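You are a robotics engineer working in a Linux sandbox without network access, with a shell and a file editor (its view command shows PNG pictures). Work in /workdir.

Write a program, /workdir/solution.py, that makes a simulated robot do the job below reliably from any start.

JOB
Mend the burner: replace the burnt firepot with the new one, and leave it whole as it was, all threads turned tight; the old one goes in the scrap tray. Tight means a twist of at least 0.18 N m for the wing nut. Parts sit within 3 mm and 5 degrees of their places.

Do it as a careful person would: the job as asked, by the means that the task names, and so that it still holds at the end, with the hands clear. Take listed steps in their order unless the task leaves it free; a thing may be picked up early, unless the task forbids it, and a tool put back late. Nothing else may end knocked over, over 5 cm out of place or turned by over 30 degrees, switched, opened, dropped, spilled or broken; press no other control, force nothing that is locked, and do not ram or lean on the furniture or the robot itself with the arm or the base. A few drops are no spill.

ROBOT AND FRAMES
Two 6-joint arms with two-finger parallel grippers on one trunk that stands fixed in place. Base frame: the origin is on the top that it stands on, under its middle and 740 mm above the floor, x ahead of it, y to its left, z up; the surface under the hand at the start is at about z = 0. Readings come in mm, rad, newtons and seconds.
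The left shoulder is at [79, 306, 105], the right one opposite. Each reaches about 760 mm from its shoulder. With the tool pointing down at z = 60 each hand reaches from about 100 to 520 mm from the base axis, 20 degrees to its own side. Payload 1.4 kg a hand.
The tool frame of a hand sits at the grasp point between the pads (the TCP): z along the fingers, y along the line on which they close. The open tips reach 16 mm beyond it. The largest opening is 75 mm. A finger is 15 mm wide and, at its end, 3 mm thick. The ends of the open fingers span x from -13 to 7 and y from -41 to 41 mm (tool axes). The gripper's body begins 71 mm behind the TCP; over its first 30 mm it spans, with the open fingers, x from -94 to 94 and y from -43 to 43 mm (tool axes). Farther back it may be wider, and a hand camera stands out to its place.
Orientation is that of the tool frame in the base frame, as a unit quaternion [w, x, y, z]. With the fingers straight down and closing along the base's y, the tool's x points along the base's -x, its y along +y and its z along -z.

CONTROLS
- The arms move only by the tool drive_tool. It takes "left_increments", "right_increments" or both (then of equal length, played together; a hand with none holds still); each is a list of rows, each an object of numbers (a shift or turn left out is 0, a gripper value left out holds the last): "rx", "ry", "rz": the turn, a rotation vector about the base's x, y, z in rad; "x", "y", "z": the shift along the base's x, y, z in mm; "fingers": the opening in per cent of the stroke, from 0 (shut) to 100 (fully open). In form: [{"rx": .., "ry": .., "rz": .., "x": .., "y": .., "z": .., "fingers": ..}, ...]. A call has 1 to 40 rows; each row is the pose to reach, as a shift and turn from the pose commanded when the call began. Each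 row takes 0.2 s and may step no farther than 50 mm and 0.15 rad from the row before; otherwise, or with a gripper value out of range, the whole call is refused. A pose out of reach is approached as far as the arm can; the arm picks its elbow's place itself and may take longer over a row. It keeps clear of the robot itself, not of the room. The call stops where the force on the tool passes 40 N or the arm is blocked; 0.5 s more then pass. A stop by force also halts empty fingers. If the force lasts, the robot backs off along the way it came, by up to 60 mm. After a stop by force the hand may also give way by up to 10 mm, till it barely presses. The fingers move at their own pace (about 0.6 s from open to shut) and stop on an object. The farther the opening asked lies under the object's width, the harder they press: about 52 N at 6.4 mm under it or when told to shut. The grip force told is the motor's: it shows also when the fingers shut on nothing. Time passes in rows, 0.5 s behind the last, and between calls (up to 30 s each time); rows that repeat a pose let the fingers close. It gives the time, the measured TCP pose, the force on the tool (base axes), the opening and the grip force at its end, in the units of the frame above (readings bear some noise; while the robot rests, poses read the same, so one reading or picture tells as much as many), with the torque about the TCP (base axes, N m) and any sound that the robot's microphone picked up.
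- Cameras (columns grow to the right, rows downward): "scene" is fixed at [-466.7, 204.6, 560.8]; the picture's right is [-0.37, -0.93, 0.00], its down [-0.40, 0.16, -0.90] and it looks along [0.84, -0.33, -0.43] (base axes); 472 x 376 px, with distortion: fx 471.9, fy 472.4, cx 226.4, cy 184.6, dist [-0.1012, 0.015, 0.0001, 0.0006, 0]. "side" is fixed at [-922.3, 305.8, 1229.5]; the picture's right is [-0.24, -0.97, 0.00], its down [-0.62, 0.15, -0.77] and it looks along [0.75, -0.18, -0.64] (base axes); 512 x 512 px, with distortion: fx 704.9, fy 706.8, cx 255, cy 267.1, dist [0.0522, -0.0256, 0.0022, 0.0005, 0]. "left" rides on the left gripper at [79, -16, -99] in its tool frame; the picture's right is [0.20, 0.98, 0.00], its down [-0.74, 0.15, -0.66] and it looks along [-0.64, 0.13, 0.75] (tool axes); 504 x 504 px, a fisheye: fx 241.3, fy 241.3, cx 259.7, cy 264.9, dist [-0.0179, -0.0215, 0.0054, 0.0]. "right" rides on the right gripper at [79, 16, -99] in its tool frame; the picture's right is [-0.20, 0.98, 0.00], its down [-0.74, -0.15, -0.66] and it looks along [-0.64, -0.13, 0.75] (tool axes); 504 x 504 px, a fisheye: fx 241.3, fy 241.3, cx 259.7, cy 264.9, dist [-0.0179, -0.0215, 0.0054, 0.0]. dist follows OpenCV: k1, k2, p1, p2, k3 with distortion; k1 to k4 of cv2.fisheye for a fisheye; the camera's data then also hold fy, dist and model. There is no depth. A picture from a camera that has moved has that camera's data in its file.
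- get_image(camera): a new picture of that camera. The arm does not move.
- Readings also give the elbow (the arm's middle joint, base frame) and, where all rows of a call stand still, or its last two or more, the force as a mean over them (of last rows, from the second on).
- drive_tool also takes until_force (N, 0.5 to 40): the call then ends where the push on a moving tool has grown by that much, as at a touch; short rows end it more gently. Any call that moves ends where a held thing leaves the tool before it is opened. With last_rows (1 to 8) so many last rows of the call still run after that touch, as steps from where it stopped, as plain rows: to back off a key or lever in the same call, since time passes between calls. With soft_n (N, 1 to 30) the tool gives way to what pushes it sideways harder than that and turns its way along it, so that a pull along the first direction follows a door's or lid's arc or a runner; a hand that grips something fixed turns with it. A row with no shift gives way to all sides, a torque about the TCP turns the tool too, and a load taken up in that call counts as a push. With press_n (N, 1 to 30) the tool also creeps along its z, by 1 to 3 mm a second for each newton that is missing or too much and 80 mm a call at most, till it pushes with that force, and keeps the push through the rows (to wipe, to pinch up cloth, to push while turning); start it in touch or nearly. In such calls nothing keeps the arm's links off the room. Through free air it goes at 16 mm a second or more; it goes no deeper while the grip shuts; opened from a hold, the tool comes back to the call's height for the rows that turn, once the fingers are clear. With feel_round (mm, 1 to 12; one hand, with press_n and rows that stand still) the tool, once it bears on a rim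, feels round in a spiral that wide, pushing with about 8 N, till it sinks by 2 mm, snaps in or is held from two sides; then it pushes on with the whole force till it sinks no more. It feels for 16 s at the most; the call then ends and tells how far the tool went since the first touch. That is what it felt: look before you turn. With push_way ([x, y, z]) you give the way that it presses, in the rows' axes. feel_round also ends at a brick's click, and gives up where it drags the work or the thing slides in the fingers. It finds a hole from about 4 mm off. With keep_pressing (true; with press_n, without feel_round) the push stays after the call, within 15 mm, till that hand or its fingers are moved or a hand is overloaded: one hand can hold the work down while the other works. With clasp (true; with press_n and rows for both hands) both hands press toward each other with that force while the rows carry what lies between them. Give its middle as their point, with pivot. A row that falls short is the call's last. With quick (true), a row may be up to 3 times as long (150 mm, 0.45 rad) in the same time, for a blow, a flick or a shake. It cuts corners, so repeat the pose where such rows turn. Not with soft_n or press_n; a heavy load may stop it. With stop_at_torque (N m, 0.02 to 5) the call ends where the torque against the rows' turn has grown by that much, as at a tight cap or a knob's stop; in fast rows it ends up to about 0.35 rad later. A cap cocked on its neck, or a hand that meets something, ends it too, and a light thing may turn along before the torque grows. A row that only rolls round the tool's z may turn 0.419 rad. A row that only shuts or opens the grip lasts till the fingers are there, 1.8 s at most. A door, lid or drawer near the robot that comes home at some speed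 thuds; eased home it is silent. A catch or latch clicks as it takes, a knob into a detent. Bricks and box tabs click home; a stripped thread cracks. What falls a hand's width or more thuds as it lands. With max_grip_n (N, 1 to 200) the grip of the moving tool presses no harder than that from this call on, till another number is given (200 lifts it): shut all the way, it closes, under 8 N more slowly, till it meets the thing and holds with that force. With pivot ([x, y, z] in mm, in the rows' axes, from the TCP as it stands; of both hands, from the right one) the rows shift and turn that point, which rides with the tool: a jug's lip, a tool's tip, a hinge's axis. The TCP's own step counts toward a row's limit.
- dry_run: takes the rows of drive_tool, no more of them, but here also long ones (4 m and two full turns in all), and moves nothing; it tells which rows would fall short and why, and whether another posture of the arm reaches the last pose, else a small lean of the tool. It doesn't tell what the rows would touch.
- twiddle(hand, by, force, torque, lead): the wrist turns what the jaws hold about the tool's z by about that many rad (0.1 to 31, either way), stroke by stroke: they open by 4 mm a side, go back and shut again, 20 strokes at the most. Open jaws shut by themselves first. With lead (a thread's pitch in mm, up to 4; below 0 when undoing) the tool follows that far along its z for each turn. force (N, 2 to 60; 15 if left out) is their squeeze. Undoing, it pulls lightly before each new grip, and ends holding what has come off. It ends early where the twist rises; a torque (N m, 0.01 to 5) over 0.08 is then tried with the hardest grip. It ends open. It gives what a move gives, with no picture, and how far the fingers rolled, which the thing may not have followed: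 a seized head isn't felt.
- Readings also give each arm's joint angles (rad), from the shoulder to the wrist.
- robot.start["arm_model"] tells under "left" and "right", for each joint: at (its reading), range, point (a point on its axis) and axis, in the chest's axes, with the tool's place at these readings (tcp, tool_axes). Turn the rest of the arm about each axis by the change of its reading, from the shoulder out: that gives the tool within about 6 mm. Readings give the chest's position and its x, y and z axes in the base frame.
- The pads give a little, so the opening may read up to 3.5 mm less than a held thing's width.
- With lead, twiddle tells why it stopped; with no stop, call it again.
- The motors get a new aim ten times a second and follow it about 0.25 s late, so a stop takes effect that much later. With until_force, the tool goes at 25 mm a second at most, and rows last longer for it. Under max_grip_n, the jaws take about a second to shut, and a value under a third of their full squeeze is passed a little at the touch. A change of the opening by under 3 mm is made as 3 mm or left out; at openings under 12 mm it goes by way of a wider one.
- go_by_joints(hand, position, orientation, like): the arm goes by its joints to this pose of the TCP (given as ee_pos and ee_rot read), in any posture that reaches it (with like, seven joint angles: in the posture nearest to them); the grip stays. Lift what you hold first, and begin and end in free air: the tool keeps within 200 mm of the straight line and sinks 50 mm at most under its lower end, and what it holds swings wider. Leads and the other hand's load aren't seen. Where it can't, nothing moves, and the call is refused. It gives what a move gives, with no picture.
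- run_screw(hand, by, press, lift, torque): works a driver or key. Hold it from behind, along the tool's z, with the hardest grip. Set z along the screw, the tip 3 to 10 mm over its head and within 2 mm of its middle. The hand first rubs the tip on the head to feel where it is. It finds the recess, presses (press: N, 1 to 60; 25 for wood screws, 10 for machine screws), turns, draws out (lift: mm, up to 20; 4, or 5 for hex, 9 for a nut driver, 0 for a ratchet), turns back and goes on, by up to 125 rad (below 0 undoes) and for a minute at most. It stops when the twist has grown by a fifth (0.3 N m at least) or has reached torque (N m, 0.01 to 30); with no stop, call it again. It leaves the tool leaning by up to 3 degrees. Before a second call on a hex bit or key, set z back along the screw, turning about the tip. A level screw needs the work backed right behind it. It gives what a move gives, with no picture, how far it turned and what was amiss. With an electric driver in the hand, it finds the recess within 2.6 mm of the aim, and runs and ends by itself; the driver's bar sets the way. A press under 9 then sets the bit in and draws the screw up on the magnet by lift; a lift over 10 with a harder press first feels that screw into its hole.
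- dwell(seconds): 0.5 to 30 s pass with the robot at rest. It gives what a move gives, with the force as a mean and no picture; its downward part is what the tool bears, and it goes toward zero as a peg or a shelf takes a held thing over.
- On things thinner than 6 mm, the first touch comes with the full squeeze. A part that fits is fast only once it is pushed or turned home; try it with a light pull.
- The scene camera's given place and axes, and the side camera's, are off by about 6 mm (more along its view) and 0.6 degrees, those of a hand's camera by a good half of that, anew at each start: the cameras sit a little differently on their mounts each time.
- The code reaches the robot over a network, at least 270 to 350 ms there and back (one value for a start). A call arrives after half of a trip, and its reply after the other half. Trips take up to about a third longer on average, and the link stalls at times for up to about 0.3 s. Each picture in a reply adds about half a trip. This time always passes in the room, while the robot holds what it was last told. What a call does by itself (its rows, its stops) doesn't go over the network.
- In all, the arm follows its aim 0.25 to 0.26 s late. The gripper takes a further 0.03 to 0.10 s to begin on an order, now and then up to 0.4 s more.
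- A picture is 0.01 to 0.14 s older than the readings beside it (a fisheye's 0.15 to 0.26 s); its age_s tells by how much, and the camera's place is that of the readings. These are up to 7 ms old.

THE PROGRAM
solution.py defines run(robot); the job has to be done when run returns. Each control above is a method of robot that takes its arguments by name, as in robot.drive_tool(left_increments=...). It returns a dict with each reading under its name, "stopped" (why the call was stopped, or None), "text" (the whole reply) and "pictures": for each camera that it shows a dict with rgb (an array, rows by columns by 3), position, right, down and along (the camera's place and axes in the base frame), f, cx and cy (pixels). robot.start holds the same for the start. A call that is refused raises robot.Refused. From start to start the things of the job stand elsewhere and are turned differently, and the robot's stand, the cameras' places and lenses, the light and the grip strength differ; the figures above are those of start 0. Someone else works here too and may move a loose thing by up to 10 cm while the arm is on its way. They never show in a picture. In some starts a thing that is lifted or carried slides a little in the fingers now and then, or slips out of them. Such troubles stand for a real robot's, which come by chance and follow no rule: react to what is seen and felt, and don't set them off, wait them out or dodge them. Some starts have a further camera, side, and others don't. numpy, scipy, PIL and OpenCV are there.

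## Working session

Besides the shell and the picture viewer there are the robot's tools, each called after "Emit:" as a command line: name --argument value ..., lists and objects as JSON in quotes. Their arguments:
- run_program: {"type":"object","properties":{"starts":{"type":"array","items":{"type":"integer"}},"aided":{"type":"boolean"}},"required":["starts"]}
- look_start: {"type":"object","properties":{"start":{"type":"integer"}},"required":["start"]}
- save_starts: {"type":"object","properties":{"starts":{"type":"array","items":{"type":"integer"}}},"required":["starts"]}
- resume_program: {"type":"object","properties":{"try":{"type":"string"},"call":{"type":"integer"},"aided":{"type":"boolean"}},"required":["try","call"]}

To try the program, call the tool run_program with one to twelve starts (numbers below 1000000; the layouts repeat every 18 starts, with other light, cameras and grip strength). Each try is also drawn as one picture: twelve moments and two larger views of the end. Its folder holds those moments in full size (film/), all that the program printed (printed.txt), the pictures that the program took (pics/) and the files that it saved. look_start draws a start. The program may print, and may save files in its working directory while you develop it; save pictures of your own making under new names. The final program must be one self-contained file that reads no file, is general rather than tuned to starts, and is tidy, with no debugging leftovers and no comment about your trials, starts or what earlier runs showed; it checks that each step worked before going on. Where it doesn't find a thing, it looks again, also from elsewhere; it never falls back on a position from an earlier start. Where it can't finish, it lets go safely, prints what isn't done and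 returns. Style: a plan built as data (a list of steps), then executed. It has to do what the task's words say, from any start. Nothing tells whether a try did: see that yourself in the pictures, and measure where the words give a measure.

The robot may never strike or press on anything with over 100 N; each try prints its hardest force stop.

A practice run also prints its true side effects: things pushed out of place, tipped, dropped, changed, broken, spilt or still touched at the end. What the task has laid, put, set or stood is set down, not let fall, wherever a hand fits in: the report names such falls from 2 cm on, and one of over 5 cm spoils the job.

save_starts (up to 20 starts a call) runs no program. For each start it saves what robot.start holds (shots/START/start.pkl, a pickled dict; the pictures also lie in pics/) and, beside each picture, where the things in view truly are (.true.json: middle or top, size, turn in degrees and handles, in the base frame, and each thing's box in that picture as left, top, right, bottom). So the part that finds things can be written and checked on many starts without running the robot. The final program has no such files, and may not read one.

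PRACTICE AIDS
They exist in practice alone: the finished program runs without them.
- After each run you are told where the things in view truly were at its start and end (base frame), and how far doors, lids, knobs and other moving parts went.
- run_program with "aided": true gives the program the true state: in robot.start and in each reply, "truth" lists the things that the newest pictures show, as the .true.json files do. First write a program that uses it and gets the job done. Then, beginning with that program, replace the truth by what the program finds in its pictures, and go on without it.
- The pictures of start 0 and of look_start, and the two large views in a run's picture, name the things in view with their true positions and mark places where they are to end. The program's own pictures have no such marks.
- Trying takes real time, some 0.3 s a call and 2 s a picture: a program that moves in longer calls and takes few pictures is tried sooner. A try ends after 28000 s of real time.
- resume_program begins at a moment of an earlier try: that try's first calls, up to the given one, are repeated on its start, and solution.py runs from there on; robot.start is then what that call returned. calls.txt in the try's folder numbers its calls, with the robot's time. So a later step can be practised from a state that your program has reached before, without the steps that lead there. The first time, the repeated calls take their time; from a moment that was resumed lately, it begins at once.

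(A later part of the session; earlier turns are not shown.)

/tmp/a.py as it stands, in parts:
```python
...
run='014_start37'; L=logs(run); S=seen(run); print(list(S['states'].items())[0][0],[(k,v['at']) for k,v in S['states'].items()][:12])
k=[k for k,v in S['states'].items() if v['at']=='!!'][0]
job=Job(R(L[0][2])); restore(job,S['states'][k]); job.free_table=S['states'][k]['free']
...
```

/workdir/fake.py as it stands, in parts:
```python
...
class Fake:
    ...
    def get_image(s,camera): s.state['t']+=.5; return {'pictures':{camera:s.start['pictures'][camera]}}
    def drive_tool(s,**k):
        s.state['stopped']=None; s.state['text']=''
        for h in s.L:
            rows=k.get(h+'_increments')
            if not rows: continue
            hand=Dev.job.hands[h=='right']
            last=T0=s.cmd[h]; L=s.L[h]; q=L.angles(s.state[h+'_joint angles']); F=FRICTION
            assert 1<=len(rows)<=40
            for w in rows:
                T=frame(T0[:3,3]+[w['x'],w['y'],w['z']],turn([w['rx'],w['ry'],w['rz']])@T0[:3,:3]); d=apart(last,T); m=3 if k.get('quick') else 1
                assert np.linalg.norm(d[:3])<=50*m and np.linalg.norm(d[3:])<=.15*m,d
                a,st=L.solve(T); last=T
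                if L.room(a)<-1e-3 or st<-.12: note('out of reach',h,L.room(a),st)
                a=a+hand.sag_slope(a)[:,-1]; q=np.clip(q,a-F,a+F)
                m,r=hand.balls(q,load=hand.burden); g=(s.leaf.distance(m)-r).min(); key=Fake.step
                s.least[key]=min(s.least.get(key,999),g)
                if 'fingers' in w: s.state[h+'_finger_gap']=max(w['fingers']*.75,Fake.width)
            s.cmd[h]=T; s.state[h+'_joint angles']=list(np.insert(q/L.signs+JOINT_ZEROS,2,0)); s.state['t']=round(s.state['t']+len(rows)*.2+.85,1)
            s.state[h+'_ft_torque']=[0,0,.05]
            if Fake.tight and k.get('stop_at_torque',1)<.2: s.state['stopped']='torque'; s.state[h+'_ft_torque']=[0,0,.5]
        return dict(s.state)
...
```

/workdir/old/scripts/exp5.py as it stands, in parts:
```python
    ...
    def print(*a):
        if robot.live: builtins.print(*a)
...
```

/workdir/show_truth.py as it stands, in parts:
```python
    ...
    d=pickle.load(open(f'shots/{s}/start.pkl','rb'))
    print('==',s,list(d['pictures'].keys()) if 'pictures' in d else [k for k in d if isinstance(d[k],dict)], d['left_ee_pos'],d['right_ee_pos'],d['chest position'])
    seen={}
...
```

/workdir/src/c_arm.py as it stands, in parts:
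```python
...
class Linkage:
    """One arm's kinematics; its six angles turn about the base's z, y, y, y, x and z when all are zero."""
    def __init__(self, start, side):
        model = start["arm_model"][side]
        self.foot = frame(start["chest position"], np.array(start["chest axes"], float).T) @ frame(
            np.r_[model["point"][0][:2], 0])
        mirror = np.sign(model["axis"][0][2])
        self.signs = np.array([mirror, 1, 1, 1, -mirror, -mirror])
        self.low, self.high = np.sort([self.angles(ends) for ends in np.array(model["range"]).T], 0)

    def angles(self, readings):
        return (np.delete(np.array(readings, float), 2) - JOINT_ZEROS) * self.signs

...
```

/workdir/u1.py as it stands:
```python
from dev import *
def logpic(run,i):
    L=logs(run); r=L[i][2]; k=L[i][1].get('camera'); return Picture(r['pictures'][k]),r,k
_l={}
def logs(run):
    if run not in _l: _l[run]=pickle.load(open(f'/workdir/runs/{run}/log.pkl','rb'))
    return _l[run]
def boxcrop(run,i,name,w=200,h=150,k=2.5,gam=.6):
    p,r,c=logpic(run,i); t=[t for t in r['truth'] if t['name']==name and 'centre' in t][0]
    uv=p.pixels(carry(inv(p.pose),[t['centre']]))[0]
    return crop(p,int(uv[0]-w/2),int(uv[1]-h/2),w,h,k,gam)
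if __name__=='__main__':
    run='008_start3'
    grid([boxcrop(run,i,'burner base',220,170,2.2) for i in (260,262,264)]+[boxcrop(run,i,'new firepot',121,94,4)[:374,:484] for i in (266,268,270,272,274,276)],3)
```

```bash
cd /workdir; sed -i "s/v\['at'\]=='!!'/v['at']=='recover'/" /tmp/a.py; sed -i "s/^print(\[t for t in L\[k-1\].*//" /tmp/a.py; ./py /tmp/a.py | cut -c1-200; sed -n 95,101p runs/014_start37/notes.txt | cut -c1-170
```

```text
0 [(0, 'wake'), (4, 'survey'), (21, 'take_off'), (68, 'taken'), (82, 'recover'), (84, 'recover'), (86, 'recover'), (88, 'recover'), (90, 'recover'), (92, 'recover'), (94, 'give_up')]
[393.32 168.96   1.78] -23.09533159549232 [455.87 142.28   1.49] [648. 152.   0.] -82.50000000000001
left [-0.    0.   -0.01  0.01  0.01  0.01 -1.47 -0.23 -0.22 -0.   -0.    0.  ] [-3.02 -1.54 -1.54 -3.11 -1.54 -2.06] [ 2.58  2.06  1.48 -0.03  1.54  2.06]
3.5 [ 0.28  0.   -0.96] room -0.019 1 [-0.36  0.66 -0.64 -0.02 -0.3  -1.6 ] stretch 0.124 inf
2.6 [ 0.21 -0.   -0.98] room -0.008 1 [-0.39  0.66 -0.63 -0.03 -0.23 -1.57] stretch 0.127 inf
1.8 [ 0.14  0.   -0.99] room -0.001 1 [-0.42  0.66 -0.63 -0.03 -0.16 -1.54] stretch 0.129 inf
0.9 [ 0.07 -0.   -1.  ] room -0.050 9 [-0.37  0.83 -0.91  0.02 -0.02 -0.01] stretch 0.023 inf
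0.0 [ 0.  0. -1.] room -0.312 7 [-0.41  1.05 -1.32  0.28 -0.02 -0.37] stretch -0.034 inf
0.9 [-0.07  0.   -1.  ] room -0.357 9 [-0.37  1.07 -1.32  0.32 -0.02 -0.01] stretch -0.113 inf
1.8 [-0.14 -0.   -0.99] room -0.404 9 [-0.38  1.09 -1.32  0.37 -0.02 -0.01] stretch -0.177 inf
2.6 [-0.21  0.   -0.98] room -0.450 9 [-0.38  1.12 -1.32  0.42 -0.02 -0.01] stretch -0.238 inf
3.5 [-0.28 -0.   -0.96] room -0.496 9 [-0.38  1.14 -1.32  0.46 -0.02 -0.01] stretch -0.295 inf
3.5 [ 0.28 -0.   -0.96] room -0.019 1 [-0.36  0.66 -0.64 -0.02 -0.3  -1.6 ] stretch 0.124 inf
2.6 [ 0.21 -0.   -0.98] room -0.008 1 [-0.39  0.66 -0.63 -0.03 -0.23 -1.57] stretch 0.127 inf
1.8 [ 0.14 -0.   -0.99] room -0.001 1 [-0.42  0.66 -0.63 -0.03 -0.16 -1.54] stretch 0.129 inf
0.9 [ 0.07 -0.   -1.  ] room -0.050 9 [-0.37  0.83 -0.91  0.02 -0.02 -0.01] stretch 0.023 inf
0.0 [ 0.  0. -1.] room -0.312 7 [-0.41  1.05 -1.32  0.28 -0.02 -0.37] stretch -0.034 inf
0.9 [-0.07  0.   -1.  ] room -0.357 9 [-0.37  1.07 -1.32  0.32 -0.02 -0.01] stretch -0.113 inf
1.8 [-0.14  0.   -0.99] room -0.404 9 [-0.38  1.09 -1.32  0.37 -0.02 -0.01] stretch -0.177 inf
2.6 [-0.21  0.   -0.98] room -0.450 9 [-0.38  1.12 -1.32  0.42 -0.02 -0.01] stretch -0.238 inf
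3.5 [-0.28  0.   -0.96] room -0.496 9 [-0.38  1.14 -1.32  0.46 -0.02 -0.01] stretch -0.295 inf
right [-0.01  0.   -0.01  0.02  0.02 -0.02 -0.86  0.18 -0.08 -0.   -0.   -0.  ] [-2.58 -1.54 -1.54 -3.11 -1.54 -2.06] [ 3.02  2.06  1.48 -0.03  1.54  2.06]
3.5 [ 0.28  0.   -0.96] room -0.614 17 [ 0.83  1.14 -1.32  0.18  0.26  1.6 ] stretch -0.614 inf
2.6 [ 0.21 -0.   -0.98] room -0.612 17 [ 0.85  1.14 -1.32  0.17  0.19  1.58] stretch -0.612 inf
1.8 [ 0.14  0.   -0.99] room -0.645 9 [ 0.84  1.15 -1.32  0.03 -0.02  0.02] stretch -0.648 inf
0.9 [ 0.07 -0.   -1.  ] room -0.723 9 [ 0.84  1.16 -1.32  0.09 -0.02  0.02] stretch -0.727 inf
0.0 [ 0.  0. -1.] room -0.799 9 [ 0.84  1.17 -1.32  0.14 -0.02  0.02] stretch -0.802 inf
0.9 [-0.07  0.   -1.  ] room -0.872 9 [ 0.84  1.19 -1.32  0.2  -0.02  0.02] stretch -0.875 inf
1.8 [-0.14 -0.   -0.99] room -0.942 9 [ 0.84  1.2  -1.32  0.25 -0.02  0.02] stretch -0.946 inf
2.6 [-0.21  0.   -0.98] room -1.010 9 [ 0.84  1.22 -1.32  0.3  -0.02  0.02] stretch -1.013 inf
3.5 [-0.28 -0.   -0.96] room -1.074 9 [ 0.84  1.24 -1.32  0.36 -0.02  0.02] stretch -1.077 inf
3.5 [ 0.28 -0.   -0.96] room -0.614 17 [ 0.83  1.14 -1.32  0.18  0.26  1.6 ] stretch -0.614 inf
2.6 [ 0.21 -0.   -0.98] room -0.612 17 [ 0.85  1.14 -1.32  0.17  0.19  1.58] stretch -0.612 inf
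1.8 [ 0.14 -0.   -0.99] room -0.645 9 [ 0.84  1.15 -1.32  0.03 -0.02  0.02] stretch -0.648 inf
0.9 [ 0.07 -0.   -1.  ] room -0.723 9 [ 0.84  1.16 -1.32  0.09 -0.02  0.02] stretch -0.727 inf
0.0 [ 0.  0. -1.] room -0.799 9 [ 0.84  1.17 -1.32  0.14 -0.02  0.02] stretch -0.802 inf
0.9 [-0.07  0.   -1.  ] room -0.872 9 [ 0.84  1.19 -1.32  0.2  -0.02  0.02] stretch -0.875 inf
1.8 [-0.14  0.   -0.99] room -0.942 9 [ 0.84  1.2  -1.32  0.25 -0.02  0.02] stretch -0.946 inf
2.6 [-0.21  0.   -0.98] room -1.010 9 [ 0.84  1.22 -1.32  0.3  -0.02  0.02] stretch -1.013 inf
3.5 [-0.28  0.   -0.96] room -1.074 9 [ 0.84  1.24 -1.32  0.36 -0.02  0.02] stretch -1.077 inf
74 214     reach miss 1.0 [-0.9 -0.4 0.1] F[2 -1 2] 
77 218     lower 2.9 F[-2 -1 11] 
81 223     see first nut OK ex0.56/35/c1 el0.57/36/c2/0.81 d [-0.2 -0.2 -0.6 0.0 0.1 0.4] at [219.4 275.9 2.9 -119.3 0.0] err [-1 -0 3 -0] tilt0 
82 226 take_off second nut
82 226  unscrew second nut
82 226   come_to_nut second nut 0.26
82 226     !! Trouble('no hand reaches the place of the second nut')
```

```bash
cd /workdir; for s in 43 49 50 2 9 40; do echo == $s; grep -nE "TESTDROP|track_down|!!|STOP" runs/014_start$s/notes.txt | grep -v "torque against" | cut -c1-170 | head -32; done
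```

```text
== 43
171:143 381     TESTDROP second nut [260.0 172.9 139.0 43.5 3.2] in burner [93.9 -7.6 139.2 -44.3 3.5]
172:145 384     !! Trouble('the left arm was test drop')
182:155 399   track_down second nut True reach 200 [200.7 318.7 7.4 -158.1 90.0] inb [248 61 7] lie (90, 0) err [14 -2 0 2] tilt90 cpu4.4
186:159 416   track_down second nut True reach 50 [200.5 318.7 7.4 -160.0 90.0] inb [247 60 7] lie (90, 0) err [14 -2 0 -0] tilt90 cpu2.6
220:202 490    track_down second nut True reach 200 [217.7 324.4 0.0 14.1 0.0] inb [243 40 10] lie (0, 0) err [15 -2 0 -1] tilt0 cpu4.6
226:208 508    track_down second nut True reach 50 [217.5 324.9 0.0 -165.1 0.0] inb [244 39 10] lie (0, 0) err [14 -1 0 -0] tilt0 cpu3.9
250:223 535    TESTDROP bar [260.1 226.2 288.7 113.5 39.3] in burner [146.1 -4.5 287.6 25.5 39.4]
251:225 538    !! Trouble('the left arm was test drop')
261:235 556   track_down bar True reach 200 [336.0 250.0 20.6 -61.2 118.0] inb [169 -73 16] lie (97, 0) err [25 3 -1 -1] tilt61 cpu5.7
267:241 574   track_down bar True reach 50 [324.3 244.2 9.6 119.1 28.4] inb [165 -65 18] lie (0, 0) err [17 -1 1 -1] tilt61 cpu6.3
284:260 602     !! Trouble("the bar wasn't in sight")
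294:270 623   track_down bar True reach 200 [334.8 246.9 10.6 -62.4 62.5] inb [165 -73 16] lie (97, 0) err [14 -3 -2 -0] tilt62 cpu6.1
301:277 647   track_down bar True reach 50 [328.7 258.1 22.5 -62.1 64.2] inb [167 -71 22] lie (97, 0) err [8 8 10 -0] tilt62 cpu5.2
336:315 714   track_down bar True reach 200 [356.1 464.0 14.5 -29.0 97.0] inb [375 -91 11] lie (97, 0) err [15 -1 0 -0] tilt98 cpu5.5
341:321 732   track_down bar True reach 50 [356.6 464.6 14.5 -29.1 97.0] inb [375 -92 12] lie (97, 0) err [16 -0 0 -0] tilt98 cpu4.5
374:355 788   track_down bar True reach 200 [319.5 449.4 0.0 -90.6 0.0] inb [368 -59 9] lie (0, 0) err [16 -1 0 -1] tilt0 cpu6.2
379:361 807   track_down bar True reach 50 [320.0 450.5 0.0 89.5 0.0] inb [369 -60 10] lie (0, 0) err [17 0 0 -1] tilt0 cpu5.4
400:375 836     TESTDROP old pot [246.9 90.4 68.7 88.5 0.5] in burner [0.4 -0.7 62.4 0.2 0.3]
401:377 840     !! Trouble('the right arm was test drop')
411:387 856   track_down old pot True reach 200 [251.3 89.3 27.8 88.5 0.4] inb [0 -1 53] lie (0, 0) err [15 6 6 -0] tilt0 cpu7.5
418:393 876   track_down old pot True reach 50 [250.3 90.8 27.2 -91.3 0.1] inb [0 -1 53] lie (0, 0) err [14 8 5 -0] tilt0 cpu6.0
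584:547 1096      TESTDROP first nut [224.2 -124.3 36.6 3.0 0.7] in burner [-206.7 21.0 34.4 -85.5 0.5]
585:549 1100      !! Trouble('the left arm was test drop')
593:559 1116   track_down first nut True reach 200 [227.3 -110.6 7.4 147.8 90.0] inb [-182 13 5] lie (90, 0) err [14 -2 0 -0] tilt90 cpu5.6
599:565 1134   track_down first nut True reach 50 [227.1 -110.9 7.4 147.6 90.0] inb [-183 12 5] lie (90, 0) err [14 -2 0 -0] tilt90 cpu5.5
621:593 1175      STOP left stopped in row 1 (left hand): the force on the tool passed its limit at 40 N (the readings F [-1 0 3] tq0.00
622:593 1175      !! Trouble('the fingers missed the first nut')
630:603 1192   track_down first nut True reach 200 [222.6 -103.2 0.0 -105.6 0.0] inb [-185 23 9] lie (0, 0) err [16 -1 0 0] tilt0 cpu4.7
635:609 1210   track_down first nut True reach 50 [277.0 -61.1 0.0 -96.8 0.0] inb [-141 -30 10] lie (0, 0) err [3 -13 0 -4] tilt0 cpu4.2
698:663 1349  STOP left stopped in row 5 (left hand): the torque grew by the amount asked; the commanded pose is n F [-1 0 0] tq-0.04
702:731 1431  STOP left stopped in row 18 (left hand): the torque grew by the amount asked; the commanded pose is  F [2 -1 0] tq-0.04
706:777 1486  STOP left stopped in row 5 (left hand): the torque grew by the amount asked; the commanded pose is n F [-0 -0 0] tq-0.04
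== 49
195:175 421    TESTDROP bar [248.2 22.1 145.7 -79.2 5.0] in burner [6.0 2.4 144.4 0.0 5.0]
196:177 424    !! Trouble('the left arm was test drop')
206:187 440   track_down bar True reach 200 [247.3 21.7 50.0 -79.0 0.0] inb [7 1 60] lie (0, 0) err [-6 -4 -45 -2] tilt0 cpu6.4
213:193 459   track_down bar True reach 50 [246.6 21.9 50.0 100.9 0.0] inb [6 1 60] lie (0, 0) err [-6 -4 -45 -2] tilt0 cpu5.3
221:196 469     !! Trouble("the bar isn't where it was")
243:231 510    !! Trouble('the fingers missed the bar')
253:241 527   track_down bar True reach 200 [395.9 76.8 20.0 111.8 180.0] inb [6 171 9] lie (180, 0) err [-3 -8 0 -1] tilt180 cpu5.8
259:247 546   track_down bar True reach 50 [396.8 77.5 20.0 -68.3 180.0] inb [7 172 9] lie (180, 0) err [-2 -7 0 -1] tilt180 cpu5.7
289:277 603   track_down bar True reach 200 [328.2 -281.4 14.5 28.9 97.0] inb [337 -0 11] lie (97, 0) err [-21 -7 0 -2] tilt98 cpu7.1
294:283 622   track_down bar True reach 50 [327.1 -282.0 14.5 28.9 97.0] inb [338 -1 12] lie (97, 0) err [-22 -8 0 -2] tilt98 cpu5.3
328:319 678   track_down bar True reach 200 [342.1 -291.5 0.0 32.5 0.0] inb [341 9 8] lie (0, 0) err [-21 -7 0 -2] tilt0 cpu5.8
333:325 696   track_down bar True reach 50 [341.0 -291.2 0.0 -147.7 0.0] inb [341 8 9] lie (0, 0) err [-22 -7 0 -2] tilt0 cpu5.2
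354:337 720    TESTDROP old pot [243.3 49.7 116.8 -72.6 5.1] in burner [-12.2 18.7 117.4 0.0 4.9]
355:339 724    !! Trouble('the right arm was test drop')
365:349 739   track_down old pot True reach 200 [251.3 47.0 72.6 -86.0 88.1] inb [-11 -5 73] lie (81, 0) err [-13 4 -3 -4] tilt34 cpu7.7
372:355 759   track_down old pot True reach 50 [240.2 52.3 52.9 95.3 33.1] inb [-8 -1 78] lie (0, 0) err [-7 2 1 -3] tilt34 cpu6.4
465:447 892   TESTDROP bar [358.8 -250.8 60.3 -138.5 1.7] in burner [313.4 36.5 61.9 -65.9 1.8]
466:449 896   !! Trouble('the right arm was test drop')
475:459 911    track_down bar True reach 200 [359.7 -248.6 0.0 -137.9 0.0] inb [311 36 11] lie (0, 0) err [-18 -6 0 -2] tilt0 cpu5.7
480:465 928    track_down bar True reach 50 [359.1 -249.4 0.0 41.9 0.0] inb [311 35 11] lie (0, 0) err [-19 -6 0 -2] tilt0 cpu5.5
616:597 1184  STOP left stopped in row 14 (left hand): the torque grew by the amount asked; the commanded pose is  F [1 -0 0] tq-0.06
620:650 1244  STOP left stopped in row 5 (left hand): the torque grew by the amount asked; the commanded pose is n F [2 -1 1] tq-0.13
696:738 1427  STOP right stopped in row 5 (right hand): the torque grew by the amount asked; the commanded pose is  F [-0 3 2] tq-0.07
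700:806 1504  STOP right stopped in row 5 (right hand): the torque grew by the amount asked; the commanded pose is  F [0 3 2] tq-0.16
== 50
192:160 412    TESTDROP bar [207.3 -32.4 118.0 -45.2 0.2] in burner [-0.3 0.1 115.5 0.2 0.2]
193:162 415    !! Trouble('the right arm was test drop')
203:172 432   track_down bar True reach 200 [207.8 -33.0 84.2 134.6 0.3] inb [0 1 93] lie (0, 0) err [8 1 2 -0] tilt0 cpu5.6
210:178 450   track_down bar True reach 50 [207.8 -33.5 84.1 134.5 0.4] inb [0 1 92] lie (0, 0) err [8 0 2 -0] tilt0 cpu5.2
284:243 554     TESTDROP new pot [281.6 -203.9 53.0 78.3 0.3] in burner [173.7 -66.8 52.7 123.9 0.3]
285:245 558     !! Trouble('the right arm was test drop')
296:255 573    track_down new pot True reach 200 [298.1 -203.9 0.0 80.7 0.0] inb [184 -54 30] lie (0, 0) err [8 -1 0 -0] tilt0 cpu9.4
302:261 594    track_down new pot True reach 50 [297.7 -203.4 0.0 80.6 0.0] inb [184 -53 30] lie (0, 0) err [8 -0 0 -0] tilt0 cpu7.3
366:315 676   TESTDROP bar [302.6 -346.6 66.8 -3.8 1.0] in burner [291.0 -150.6 68.6 41.8 1.5]
367:317 679   !! Trouble('the right arm was test drop')
376:327 695    track_down bar True reach 200 [303.4 -346.5 0.0 -3.8 0.0] inb [291 -149 12] lie (0, 0) err [6 -3 0 0] tilt0 cpu5.3
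381:333 714    track_down bar True reach 50 [303.4 -346.5 0.0 176.1 0.0] inb [291 -149 11] lie (0, 0) err [6 -4 0 0] tilt0 cpu5.9
442:389 796    TESTDROP first nut [217.2 176.8 64.2 -28.3 3.2] in burner [-145.2 154.8 63.0 17.6 3.0]
443:391 799    !! Trouble('the right arm was test drop')
453:402 820   track_down first nut True reach 200 [220.8 180.5 7.4 151.2 90.0] inb [-148 172 5] lie (90, 0) err [8 -1 0 -1] tilt90 cpu4.6
459:408 838   track_down first nut True reach 50 [219.7 179.5 7.4 150.5 90.0] inb [-148 171 6] lie (90, 0) err [7 -2 0 -2] tilt90 cpu4.8
480:431 870      !! Trouble('the fingers missed the first nut')
489:441 888   track_down first nut True reach 200 [179.8 119.2 7.4 -42.4 90.0] inb [-130 77 6] lie (90, 0) err [7 -2 0 -2] tilt90 cpu5.6
496:447 906   track_down first nut True reach 50 [179.6 119.0 7.4 -40.2 90.0] inb [-129 77 5] lie (90, 0) err [7 -3 0 -0] tilt90 cpu4.5
551:518 1015       STOP left held back from a pose out of reach F [1 -1 2] tq-0.05
553:521 1019      STOP left held back from a pose out of reach F [2 -3 1] tq-0.02
554:521 1019      !! Trouble('the left arm was held back from a pose out of reach')
556:524 1023  STOP left held back from a pose out of reach F [1 -0 1] tq-0.07
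557:524 1023  !! Trouble('the left arm was held back from a pose out of reach')
567:526 1031       STOP left held back from a pose out of reach F [-2 -2 2] tq0.06
568:526 1031       !! Trouble('the left arm was held back from a pose out of reach')
580:532 1045       !! Trouble("the first nut wasn't in sight")
589:541 1060   track_down first nut True reach 200 [216.9 204.2 7.4 83.2 90.0] inb [-157 182 7] lie (90, 0) err [9 -2 0 1] tilt90 cpu5.6
595:547 1078   track_down first nut True reach 50 [216.5 204.0 7.4 82.7 90.0] inb [-157 182 7] lie (90, 0) err [9 -2 0 1] tilt90 cpu4.9
632:592 1150     track_down first nut True reach 200 [245.7 202.1 0.0 165.8 0.0] inb [-144 194 10] lie (0, 0) err [9 -2 0 -1] tilt0 cpu4.4
638:598 1167     track_down first nut True reach 50 [245.7 201.5 0.0 -13.7 0.0] inb [-144 194 10] lie (0, 0) err [9 -2 0 -1] tilt0 cpu4.2
701:648 1328  STOP left stopped in row 40 (left hand): the torque grew by the amount asked; the commanded pose is  F [-1 0 -0] tq0.01
== 2
273:256 521    STOP right stopped in row 4 (right hand): the held thing left the tool; the commanded pose is now the F [-0 -1 -0] tq0.04
274:256 521    !! Trouble('the right arm was stopped in row 4 (right hand): the held thing left the tool; the commanded pose is now the measured one')
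282:266 536   track_down old pot True reach 200 [255.2 -515.8 22.3 68.3 81.0] inb [428 -188 27] lie (81, 0) err [4 5 -0 1] tilt81 cpu8.0
287:272 555   track_down old pot True reach 50 [255.1 -516.9 22.3 67.8 81.0] inb [429 -188 27] lie (81, 0) err [4 4 -0 1] tilt81 cpu7.3
317:301 606    track_down old pot True reach 200 [414.2 -538.0 0.0 -148.6 0.0] inb [489 -71 30] lie (0, 0) err [6 6 0 0] tilt0 cpu7.0
322:307 624    track_down old pot True reach 50 [413.8 -538.2 0.0 -150.0 0.0] inb [490 -71 30] lie (0, 0) err [6 6 0 -1] tilt0 cpu6.8
418:391 742     STOP right stopped in row 2 (right hand): the held thing left the tool; the commanded pose is now the F [0 0 -2] tq-0.01
419:391 742     !! Trouble('the right arm was stopped in row 2 (right hand): the held thing left the tool; the commanded pose is now the measured one')
428:401 757    track_down bar True reach 200 [447.2 -349.8 0.0 -150.6 0.0] inb [329 35 10] lie (0, 0) err [2 5 0 0] tilt0 cpu6.5
433:407 776    track_down bar True reach 50 [447.0 -348.9 0.0 -150.5 0.0] inb [328 35 10] lie (0, 0) err [2 6 0 1] tilt0 cpu6.6
536:495 989  STOP left stopped in row 5 (left hand): the torque grew by the amount asked; the commanded pose is n F [0 -0 1] tq-0.08
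611:559 1164  STOP right stopped in row 4 (right hand): the torque grew by the amount asked; the commanded pose is  F [0 2 1] tq-0.09
== 9
240:201 462      !! Trouble("the new pot isn't where it was")
394:340 732  STOP right stopped in row 5 (right hand): the torque grew by the amount asked; the commanded pose is  F [-1 2 1] tq-0.10
478:428 931  STOP right stopped in row 5 (right hand): the torque grew by the amount asked; the commanded pose is  F [1 1 1] tq-0.02
== 40
216:191 450     TESTDROP old pot [160.5 41.7 65.5 -36.0 1.7] in burner [2.8 -3.9 61.3 -0.7 1.2]
217:193 453     !! Trouble('the left arm was test drop')
227:203 469   track_down old pot True reach 200 [158.8 47.1 25.4 -36.0 0.8] inb [-1 -1 53] lie (0, 0) err [-7 4 3 -1] tilt0 cpu6.9
234:209 488   track_down old pot True reach 50 [159.1 47.1 25.9 144.3 0.3] inb [-1 -1 53] lie (0, 0) err [-7 4 4 -1] tilt0 cpu6.3
324:290 608   TESTDROP bar [237.0 34.8 130.7 -34.0 0.8] in burner [69.0 33.7 129.6 1.5 0.2]
325:292 612   !! Trouble('the left arm was test drop')
336:302 628    track_down bar True reach 200 [315.7 99.0 0.0 148.5 0.0] inb [95 132 11] lie (0, 0) err [-4 1 0 -1] tilt0 cpu5.8
342:308 646    track_down bar True reach 50 [314.8 100.5 0.0 148.4 0.0] inb [96 133 11] lie (0, 0) err [-5 3 0 -1] tilt0 cpu5.1
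400:359 724      TESTDROP first nut [297.5 -123.0 21.4 30.2 0.1] in burner [210.4 -62.6 19.7 64.6 0.3]
401:361 727      !! Trouble('the right arm was test drop')
410:371 744   track_down first nut True reach 200 [300.1 -124.9 0.0 36.2 0.0] inb [211 -62 11] lie (0, 0) err [-5 2 0 1] tilt0 cpu5.3
416:377 762   track_down first nut True reach 50 [298.7 -123.7 0.0 35.2 0.0] inb [211 -63 11] lie (0, 0) err [-6 3 0 0] tilt0 cpu4.0
482:444 930  STOP right stopped in row 9 (right hand): the torque grew by the amount asked; the commanded pose is  F [-0 1 1] tq-0.07
486:505 1001  STOP right stopped in row 10 (right hand): the torque grew by the amount asked; the commanded pose is F [0 -0 1] tq0.05
513:525 1029    TESTDROP second nut [176.8 -109.9 60.3 151.5 0.4] in burner [103.3 -119.9 56.1 -173.9 0.6]
514:527 1032    !! Trouble('the right arm was test drop')
524:537 1047   track_down second nut True reach 200 [175.9 -108.9 0.0 151.5 0.0] inb [100 -120 9] lie (0, 0) err [-5 4 0 -0] tilt0 cpu5.0
530:543 1066   track_down second nut True reach 50 [174.9 -108.7 0.0 -29.2 0.0] inb [100 -121 9] lie (0, 0) err [-6 4 0 -1] tilt0 cpu4.5
597:594 1226  STOP right stopped in row 4 (right hand): the torque grew by the amount asked; the commanded pose is  F [-0 2 -0] tq-0.02
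```

```bash
cd /workdir; sed -n 599,640p runs/014_start43/notes.txt | cut -c1-180; echo; sed -n 459,481p runs/014_start50/notes.txt | cut -c1-180
```

```text
565 1134   track_down first nut True reach 50 [227.1 -110.9 7.4 147.6 90.0] inb [-183 12 5] lie (90, 0) err [14 -2 0 -0] tilt90 cpu5.5
565 1134  start_thread first nut
565 1134   fetch first nut
565 1134    ways l2.8/54 l3.0/51 l3.1/58 
565 1134    take first nut
565 1134     ways l0.0/90 l0.0/90 l0.9/102 
565 1134     pick first nut
565 1134      come_to left first nut 57 54
566 1142       way left vias 2 gap 42 
568 1145       see first nut OK ex0.66/45/c2 d [-0.5 0.6 -1.4 -0.3 3.7 2.7] at [226.7 -112.5 7.9 151.2 89.6] err [13 -4 1 3] tilt90 
568 1145      aim left first nut 1.80
570 1148       reach miss 1.3 [-0.1 1.2 -0.0] F[2 -6 2] 
571 1148       see first nut OK ex0.71/57/c5 d [0.4 1.4 0.1 -1.4 0.6 4.1] at [226.7 -112.4 9.0 151.9 88.1] err [13 -4 2 4] tilt90 
575 1154       reach miss 22.1 [6.9 -20.5 -5.1] F[-1 2 -2] 
576 1154       see first nut OK ex0.68/58/c5 d [0.6 0.1 1.3 0.2 -1.0 1.6] at [226.7 -111.2 9.2 150.9 88.5] err [13 -2 2 3] tilt90 
580 1160       reach miss 31.7 [11.7 -28.8 -5.6] F[2 -5 1] 
580 1160      aim left first nut 1.10
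584 1165       reach miss 6.6 [2.4 -6.0 1.4] F[2 -6 4] 
585 1165       see first nut OK ex0.57/47/c13 d [5.7 -0.8 1.1 -0.6 -0.7 -2.5] at [224.4 -108.9 9.5 150.3 88.0] err [15 -2 3 2] tilt90 
587 1168       reach miss 0.8 [0.0 -0.0 1.5] F[-3 7 -2] 
588 1168       see first nut OK ex0.53/46/c8 d [1.2 0.0 0.1 -0.0 -0.0 -2.6] at [224.0 -108.5 9.6 150.2 88.0] err [15 -2 3 2] tilt90 
591 1172       reach miss 1.1 [-0.9 0.3 0.9] F[-2 6 -0] 
593 1175      STOP left stopped in row 1 (left hand): the force on the tool passed its limit at 40 N (the readings F [-1 0 3] tq0.00
593 1175      !! Trouble('the fingers missed the first nut')
593 1175 recover
596 1180 screw_on first nut
596 1180  search first nut
597 1182   way left vias 0 gap 45 
599 1185   see burner OK ex0.78/205/c0 d [0.4 0.1 0.1 0.0 -0.0 0.1] at [250.5 81.1 1.5 88.4 0.4] err [16 -1 1 -1] tilt0 
599 1185   way left vias 0 gap 67 
601 1189   way left vias 0 gap 65 
603 1192   track_down first nut True reach 200 [222.6 -103.2 0.0 -105.6 0.0] inb [-185 23 9] lie (0, 0) err [16 -1 0 0] tilt0 cpu4.7
603 1192   way left vias 0 gap 33 
605 1202   see burner OK ex0.92/68/c0 d [-0.4 -0.3 -0.2 -0.1 -0.1 -0.2] at [250.7 80.7 1.2 88.3 0.3] err [16 -1 1 -1] tilt0 
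605 1202   way left vias 2 gap 31 
607 1206   way left vias 2 gap 39 
609 1210   track_down first nut True reach 50 [277.0 -61.1 0.0 -96.8 0.0] inb [-141 -30 10] lie (0, 0) err [3 -13 0 -4] tilt0 cpu4.2
609 1210  start_thread first nut
609 1210   fetch first nut
609 1210    ways l0.9/4 l0.9/4 l1.0/0 
609 1210    take first nut
609 1210     ways l0.0/0 l0.0/0 l0.9/4 

408 838   track_down first nut True reach 50 [219.7 179.5 7.4 150.5 90.0] inb [-148 171 6] lie (90, 0) err [7 -2 0 -2] tilt90 cpu4.8
408 838  start_thread first nut
408 838   fetch first nut
408 838    ways l2.8/54 l3.0/51 l3.1/58 
408 838    take first nut
408 838     ways l0.0/90 l0.0/90 l0.9/102 
408 838     pick first nut
408 838      come_to left first nut 57 54
409 845       way left vias 2 gap 35 
411 848       see first nut OK ex0.60/43/c5 d [1.2 2.1 1.0 3.4 2.4 5.5] at [219.4 181.0 9.0 152.6 93.3] err [7 -0 1 1] tilt90 
411 848      aim left first nut 1.80
412 850       reach miss 1.5 [-1.2 0.9 0.1] F[1 0 2] 
413 850       see first nut OK ex0.53/39/c4 d [0.9 -0.0 -1.3 2.0 -0.6 2.2] at [218.5 180.2 9.3 151.8 95.3] err [6 -1 1 -0] tilt90 
414 851       reach miss 0.8 [0.5 -0.0 -1.1] F[-3 -1 -1] 
415 851       see first nut OK ex0.54/40/c2 d [-0.1 -0.3 -0.7 0.5 -0.5 1.1] at [218.3 179.7 9.1 151.2 95.8] err [6 -1 1 -1] tilt90 
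415 851      aim left first nut 1.10
419 857       reach miss 2.3 [-0.5 -0.1 4.5] F[1 3 6] 
420 857       see first nut OK ex0.56/41/c3 d [-0.2 -0.2 -0.9 0.6 -0.1 0.6] at [218.3 179.0 9.0 151.0 96.5] err [6 -2 1 -1] tilt90 
424 862       reach miss 2.5 [-0.3 0.1 5.0] F[2 2 7] 
425 862       see first nut OK ex0.54/40/c1 d [-0.1 -0.2 -0.4 -0.0 -0.2 0.5] at [218.2 178.7 8.9 150.7 96.5] err [5 -2 1 -1] tilt90 
429 867       reach miss 2.7 [-0.4 0.5 5.2] F[2 5 7] 
431 870      !! Trouble('the fingers missed the first nut')
431 870 recover
```

```bash
cd /workdir; sed -n 496,582p runs/014_start50/notes.txt | cut -c1-170
```

```text
447 906   track_down first nut True reach 50 [179.6 119.0 7.4 -40.2 90.0] inb [-129 77 5] lie (90, 0) err [7 -3 0 -0] tilt90 cpu4.5
447 906  start_thread first nut
447 906   fetch first nut
447 906    ways l2.8/54 l3.0/51 l3.1/58 
447 906    take first nut
447 906     ways l0.0/90 l0.0/90 l0.9/102 
447 906     pick first nut
447 906      come_to left first nut 57 54
448 913       way left vias 2 gap 14 
450 918       see first nut OK ex0.67/44/c4 d [-1.0 -2.5 -2.3 0.3 3.6 3.7] at [180.2 121.2 5.4 -36.7 90.2] err [9 -1 -2 3] tilt90 
450 918      aim left first nut 1.80
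451 920       reach miss 1.4 [0.9 -1.0 1.0] F[3 -1 0] 
452 920       see first nut OK ex0.60/47/c4 d [-0.0 -0.7 0.1 -0.6 0.8 3.7] at [180.1 121.2 4.8 -36.0 89.5] err [9 -1 -2 4] tilt90 
453 921       reach miss 0.6 [-0.0 -0.2 0.8] F[3 -2 3] 
454 921       see first nut OK ex0.65/52/c2 d [0.8 0.8 0.4 -0.4 -0.5 0.9] at [180.2 120.7 5.5 -36.5 89.2] err [8 -1 -1 4] tilt90 
454 921      aim left first nut 1.10
458 927       reach miss 3.2 [-1.4 1.5 4.8] F[0 1 11] 
459 927       see first nut OK ex0.65/56/c1 d [0.5 0.2 0.1 0.6 0.1 0.4] at [180.2 120.5 5.7 -36.4 89.7] err [9 -1 -1 4] tilt90 
463 932       reach miss 3.5 [-1.5 2.1 4.6] F[3 1 11] 
464 932       see first nut OK ex0.64/55/c1 d [-0.1 -0.2 -0.2 0.6 0.0 0.2] at [180.3 120.6 5.6 -36.4 90.3] err [9 -1 -1 4] tilt90 
468 937       reach miss 3.6 [-1.8 1.6 5.2] F[3 4 13] 
470 940      taken left gap 36.0 lean 90 
472 942      see first nut OK ex0.50/37/c5 ex0.51/38/c4 d [0.4 2.3 -0.9 3.2 -0.6 -0.2] loc [-17.1 -0.4 12.8 -71.5 -72.0 68.3] err [8 -1 -1 15] tilt91 
473 945     park first nut
473 945      free_spot [220.0 188.8 7.4 180.0 90.0] 
473 945      set_down first nut
473 945       way left vias 2 gap 22 
475 952       see first nut OK ex0.52/38/c4 ex0.52/38/c3 d [0.0 0.2 -1.0 4.1 -0.5 -0.2] loc [-18.0 -0.5 12.5 -74.4 -75.3 66.7] err [10 -6 -2 14] tilt85 
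476 954       reach miss 0.9 [-0.8 -0.3 0.1] F[0 2 1] 
481 961       lower -5.3 F[-0 -1 10] 
485 966       see first nut OK ex0.51/38/c5 d [5.1 -0.3 3.1 0.0 -11.6 0.0] at [217.2 193.5 2.7 168.4 90.0] err [8 -6 -4 6] tilt116 
486 968    ways l2.8/54 l3.0/51 l3.1/58 
486 968    take first nut
486 968     ways l0.0/90 l0.0/90 l0.9/102 
486 968     pick first nut
486 968      come_to left first nut 57 54
486 968       way left vias 2 gap 14 
488 974       see first nut OK ex0.56/34/c6 d [3.4 0.8 1.9 -0.2 -2.4 0.2] at [215.1 194.9 3.5 166.1 90.0] err [7 -4 -3 4] tilt116 
488 974      aim left first nut 1.80
491 978       reach miss 0.2 [-0.0 0.1 -0.1] F[-0 0 2] 
492 978       see first nut OK ex0.54/39/c3 d [0.4 0.1 1.2 -0.0 -1.4 -0.0] at [214.6 195.7 3.5 164.8 90.0] err [7 -3 -3 3] tilt116 
492 978      aim left first nut 1.10
496 984       reach miss 2.4 [-1.3 -0.4 3.7] F[1 3 7] 
497 984       see first nut OK ex0.45/37/c2 d [-1.2 1.0 1.4 0.1 0.3 0.0] at [215.2 196.4 3.9 165.0 90.0] err [7 -3 -3 3] tilt116 
501 989       reach miss 2.6 [-2.0 -0.9 2.7] F[-3 1 3] 
502 989       see first nut OK ex0.57/47/c2 d [0.6 0.0 0.1 0.0 -0.5 -0.0] at [215.0 196.5 4.0 164.5 90.0] err [7 -3 -3 3] tilt116 
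506 994       reach miss 2.6 [-1.5 -1.3 3.0] F[0 2 6] 
508 997      taken left gap 36.6 lean 53 
510 999      see first nut OK ex0.49/33/c4 ex0.50/35/c2 d [0.2 -3.4 0.8 -7.6 -0.2 0.0] loc [6.3 0.2 22.8 -35.7 35.4 -84.7] err [6 -1 -5 1] tilt116 
511 1001    tip first nut
511 1001     free_spot [217.7 200.0 1.5 90.0 12.0] 
511 1001     set_down first nut
511 1001      way left vias 2 gap 13 
513 1008      see first nut OK ex0.52/38/c2 ex0.52/38/c1 d [-0.1 0.6 -0.4 -3.5 -0.3 -0.0] loc [7.0 0.2 22.6 -33.2 32.4 -85.3] err [12 -2 -1 0] tilt45 
515 1011      reach miss 0.9 [-0.4 0.7 0.7] F[0 -1 -2] 
518 1015       STOP left held back from a pose out of reach F [1 -1 2] tq-0.05
518 1015      lower 0.7 F[1 -1 2] 
521 1019      STOP left held back from a pose out of reach F [2 -3 1] tq-0.02
521 1019      !! Trouble('the left arm was held back from a pose out of reach')
521 1019 recover
524 1023  STOP left held back from a pose out of reach F [1 -0 1] tq-0.07
524 1023  !! Trouble('the left arm was held back from a pose out of reach')
524 1023 screw_on first nut
524 1023  start_thread first nut
524 1023   fetch first nut
524 1023    ways l2.8/54 l3.0/51 l3.1/58 
524 1023    take first nut
524 1023     ways l0.0/90 l0.0/90 l0.9/102 
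524 1023     pick first nut
524 1023      come_to left first nut 57 54
525 1025       way left vias 2 gap 8 
526 1031       STOP left held back from a pose out of reach F [-2 -2 2] tq0.06
526 1031       !! Trouble('the left arm was held back from a pose out of reach')
526 1031 recover
529 1036 screw_on first nut
529 1036  start_thread first nut
529 1036   fetch first nut
529 1036    ways l2.8/54 l3.0/51 l3.1/58 
529 1036    take first nut
529 1036     ways l0.0/90 l0.0/90 l0.9/102 
529 1036     pick first nut
529 1036      come_to left first nut 57 26.06
530 1038       way left vias 2 gap 27 
532 1045       see first nut NO ex0.41/16/c5 d [0.0 0.0 0.0 0.0 0.0 0.0] at [218.2 200.7 2.2 89.8 12.0] err [1 -4 6 8] tilt90 
532 1045       !! Trouble("the first nut wasn't in sight")
532 1045 recover
534 1049 screw_on first nut
```

```bash
cd /workdir; cat > /tmp/a.py <<'E'
from w6 import *
run='014_start50'; L=logs(run); K=Linkage(L[0][2],'left')
for i in (517,518,519,521,526):
    r=L[i][2]; t=r['text']; j=t.find('out of reach'); print(i,r['stopped'],K.angles(r['left_joint angles']),r['left_ee_pos'],r['left_elbow'],t[max(j-200,0):j+260].replace('\n',' ') if j>=0 else '')
run='014_start43'; L=logs(run); K=Linkage(L[0][2],'left')
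for i in range(569,594):
    r=L[i][2]
    if L[i][0]=='drive_tool': t=r['text']; print(i,len(L[i][1]['left_increments']),K.angles(r['left_joint angles']),r['left_ee_pos'],r['left_force'],r['left_finger_gap'],t[t.find('chest axes')+60:][:100].replace('\n',' '))
E
./py /tmp/a.py | cut -c1-600
```

```text
517 None [-0.74 -0.61  1.1  -0.88  0.33  0.62] [205.1, 208.0, 22.0] [-36.0, 388.1, 322.0] 
518 None [-0.74 -0.61  1.11 -0.88  0.34  0.63] [205.0, 208.1, 21.6] [-36.0, 388.1, 322.0]  2.1] left_ft_torque: [-0.01, 0.06, -0.05] left_finger_gap: 36.6 left_grasp_force: 49.6 left_joint angles: [0.742, -0.607, 0.0, 2.677, 0.691, 1.906, 0.627] left_elbow: [-36.0, 388.1, 322.0] left hand out of reach, approached as far as the arm can: row 1 (row 1: the arm would meet the robot's body; short by 6.0 mm and 0.017 rad) right_ee_pos: [267.4, -335.7, 312.4] right_ee_rot: [0.311, 0.074, 0.947, -0.03] right_force: [0.9, 0.6, 0.1] right_ft_torque: [-0.
519 None [-0.74 -0.61  1.11 -0.88  0.34  0.63] [205.1, 208.3, 21.5] [-36.0, 388.1, 322.0] 
521 None [-0.74 -0.62  1.11 -0.88  0.33  0.62] [205.8, 207.7, 22.9] [-38.0, 390.2, 320.0] 9, 0.9] left_ft_torque: [-0.03, 0.03, -0.02] left_finger_gap: 53.6 left_grasp_force: 0.1 left_joint angles: [0.74, -0.618, 0.0, 2.677, 0.691, 1.904, 0.625] left_elbow: [-38.0, 390.2, 320.0] left hand out of reach, approached as far as the arm can: row 1 (row 1: the arm would meet the robot's body; short by 3.0 mm and 0.017 rad) right_ee_pos: [267.4, -335.7, 312.4] right_ee_rot: [0.311, 0.074, 0.947, -0.03] right_force: [0.3, 0.0, -0.2] right_ft_torque: [0.
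526 None [-1.32 -0.76  0.95 -0.34  0.57 -1.91] [213.5, 201.4, 122.1] [21.1, 457.0, 295.9] .6, 1.7] left_ft_torque: [0.01, -0.03, 0.06] left_finger_gap: 53.6 left_grasp_force: 0.0 left_joint angles: [1.325, -0.761, 0.0, 2.52, 1.232, 2.142, -1.908] left_elbow: [21.1, 457.0, 295.9] left hand out of reach, approached as far as the arm can: row 24 (row 24: the arm would meet the robot's body; short by 28.0 mm and 0.017 rad) right_ee_pos: [267.4, -335.7, 312.4] right_ee_rot: [0.311, 0.074, 0.947, -0.03] right_force: [0.1, 0.4, 0.1] right_ft_torque: [
569 2 [-1.21  0.86 -0.65 -0.13 -0.04 -0.86] [233.1, -86.4, 44.5] [-2.1, 2.5, -0.4] 54.0 0]]
570 1 [-1.22  0.86 -0.63 -0.13 -0.04 -0.87] [230.2, -84.7, 41.6] [2.2, -5.6, 2.3] 54.0 0]]
572 1 [-1.2   0.98 -0.84 -0.06 -0.07 -0.87] [239.3, -105.1, 39.6] [-3.9, 7.8, -1.2] 54.0 0]]
573 2 [-1.2   1.   -0.88 -0.04 -0.07 -0.87] [243.7, -107.0, 38.8] [-4.2, 10.7, -2.0] 54.0 0]]
574 2 [-1.21  0.99 -0.85 -0.05 -0.06 -0.87] [237.9, -104.1, 36.0] [3.3, -8.9, 0.3] 54.0 0]]
575 1 [-1.2   1.   -0.87 -0.04 -0.07 -0.88] [240.6, -106.4, 38.5] [-1.3, 2.5, -2.3] 54.0 0]]
577 2 [-1.19  1.03 -0.94 -0.03 -0.09 -0.9 ] [247.4, -113.8, 38.8] [-3.1, 6.9, -1.2] 54.0 0]]
578 2 [-1.2   1.02 -0.91 -0.04 -0.09 -0.9 ] [243.7, -112.3, 35.7] [2.9, -4.7, 0.8] 54.0 0]]
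579 2 [-1.2   1.02 -0.92 -0.04 -0.09 -0.9 ] [243.9, -114.3, 37.0] [-1.6, 5.2, -1.4] 54.0 0]]
580 2 [-1.19  1.02 -0.92 -0.04 -0.09 -0.91] [244.9, -114.8, 37.8] [1.9, -5.0, 1.3] 54.0 0]]
581 2 [-1.2   0.98 -0.78 -0.05 -0.08 -0.89] [232.5, -90.7, 24.9] [0.7, -1.5, 2.2] 54.1 0]]
582 1 [-1.2   0.98 -0.77 -0.05 -0.09 -0.9 ] [234.6, -89.9, 24.3] [-0.2, -2.5, 4.4] 54.0 0]]
583 1 [-1.2   0.98 -0.77 -0.05 -0.09 -0.9 ] [234.6, -89.9, 24.3] [1.3, -4.9, 4.1] 54.0 0]]
584 1 [-1.2   0.98 -0.77 -0.05 -0.09 -0.9 ] [234.6, -89.9, 24.3] [1.6, -5.5, 4.5] 54.0 0]]
586 1 [-1.22  0.92 -0.65 -0.14 -0.05 -0.89] [230.7, -87.7, 23.6] [4.5, -8.6, 2.1] 54.1 0]]
587 1 [-1.22  0.92 -0.65 -0.1  -0.06 -0.89] [226.9, -82.3, 24.5] [-2.7, 7.0, -2.0] 54.0 0]]
589 1 [-1.23  0.87 -0.56 -0.18 -0.03 -0.87] [227.1, -82.2, 22.9] [2.7, -8.9, 3.0] 54.0 0]]
590 1 [-1.23  0.86 -0.55 -0.18 -0.02 -0.87] [225.8, -80.4, 23.0] [-1.8, 4.3, -1.0] 54.0 0]]
591 1 [-1.23  0.87 -0.57 -0.17 -0.03 -0.88] [225.3, -80.9, 23.0] [-2.2, 6.4, -0.1] 54.0 0]]
592 2 [-1.23  0.87 -0.57 -0.17 -0.03 -0.88] [225.7, -81.0, 23.0] [-1.5, 3.8, -0.3] 44.0 0]]
593 2 [-1.23  0.85 -0.58 -0.14 -0.03 -0.88] [224.3, -77.6, 34.0] [-0.6, 0.3, 3.4] 3.7 0]] stops so far: 1, the hardest at 40 N stopped in row 1 (left hand): the force on the tool passed 
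```

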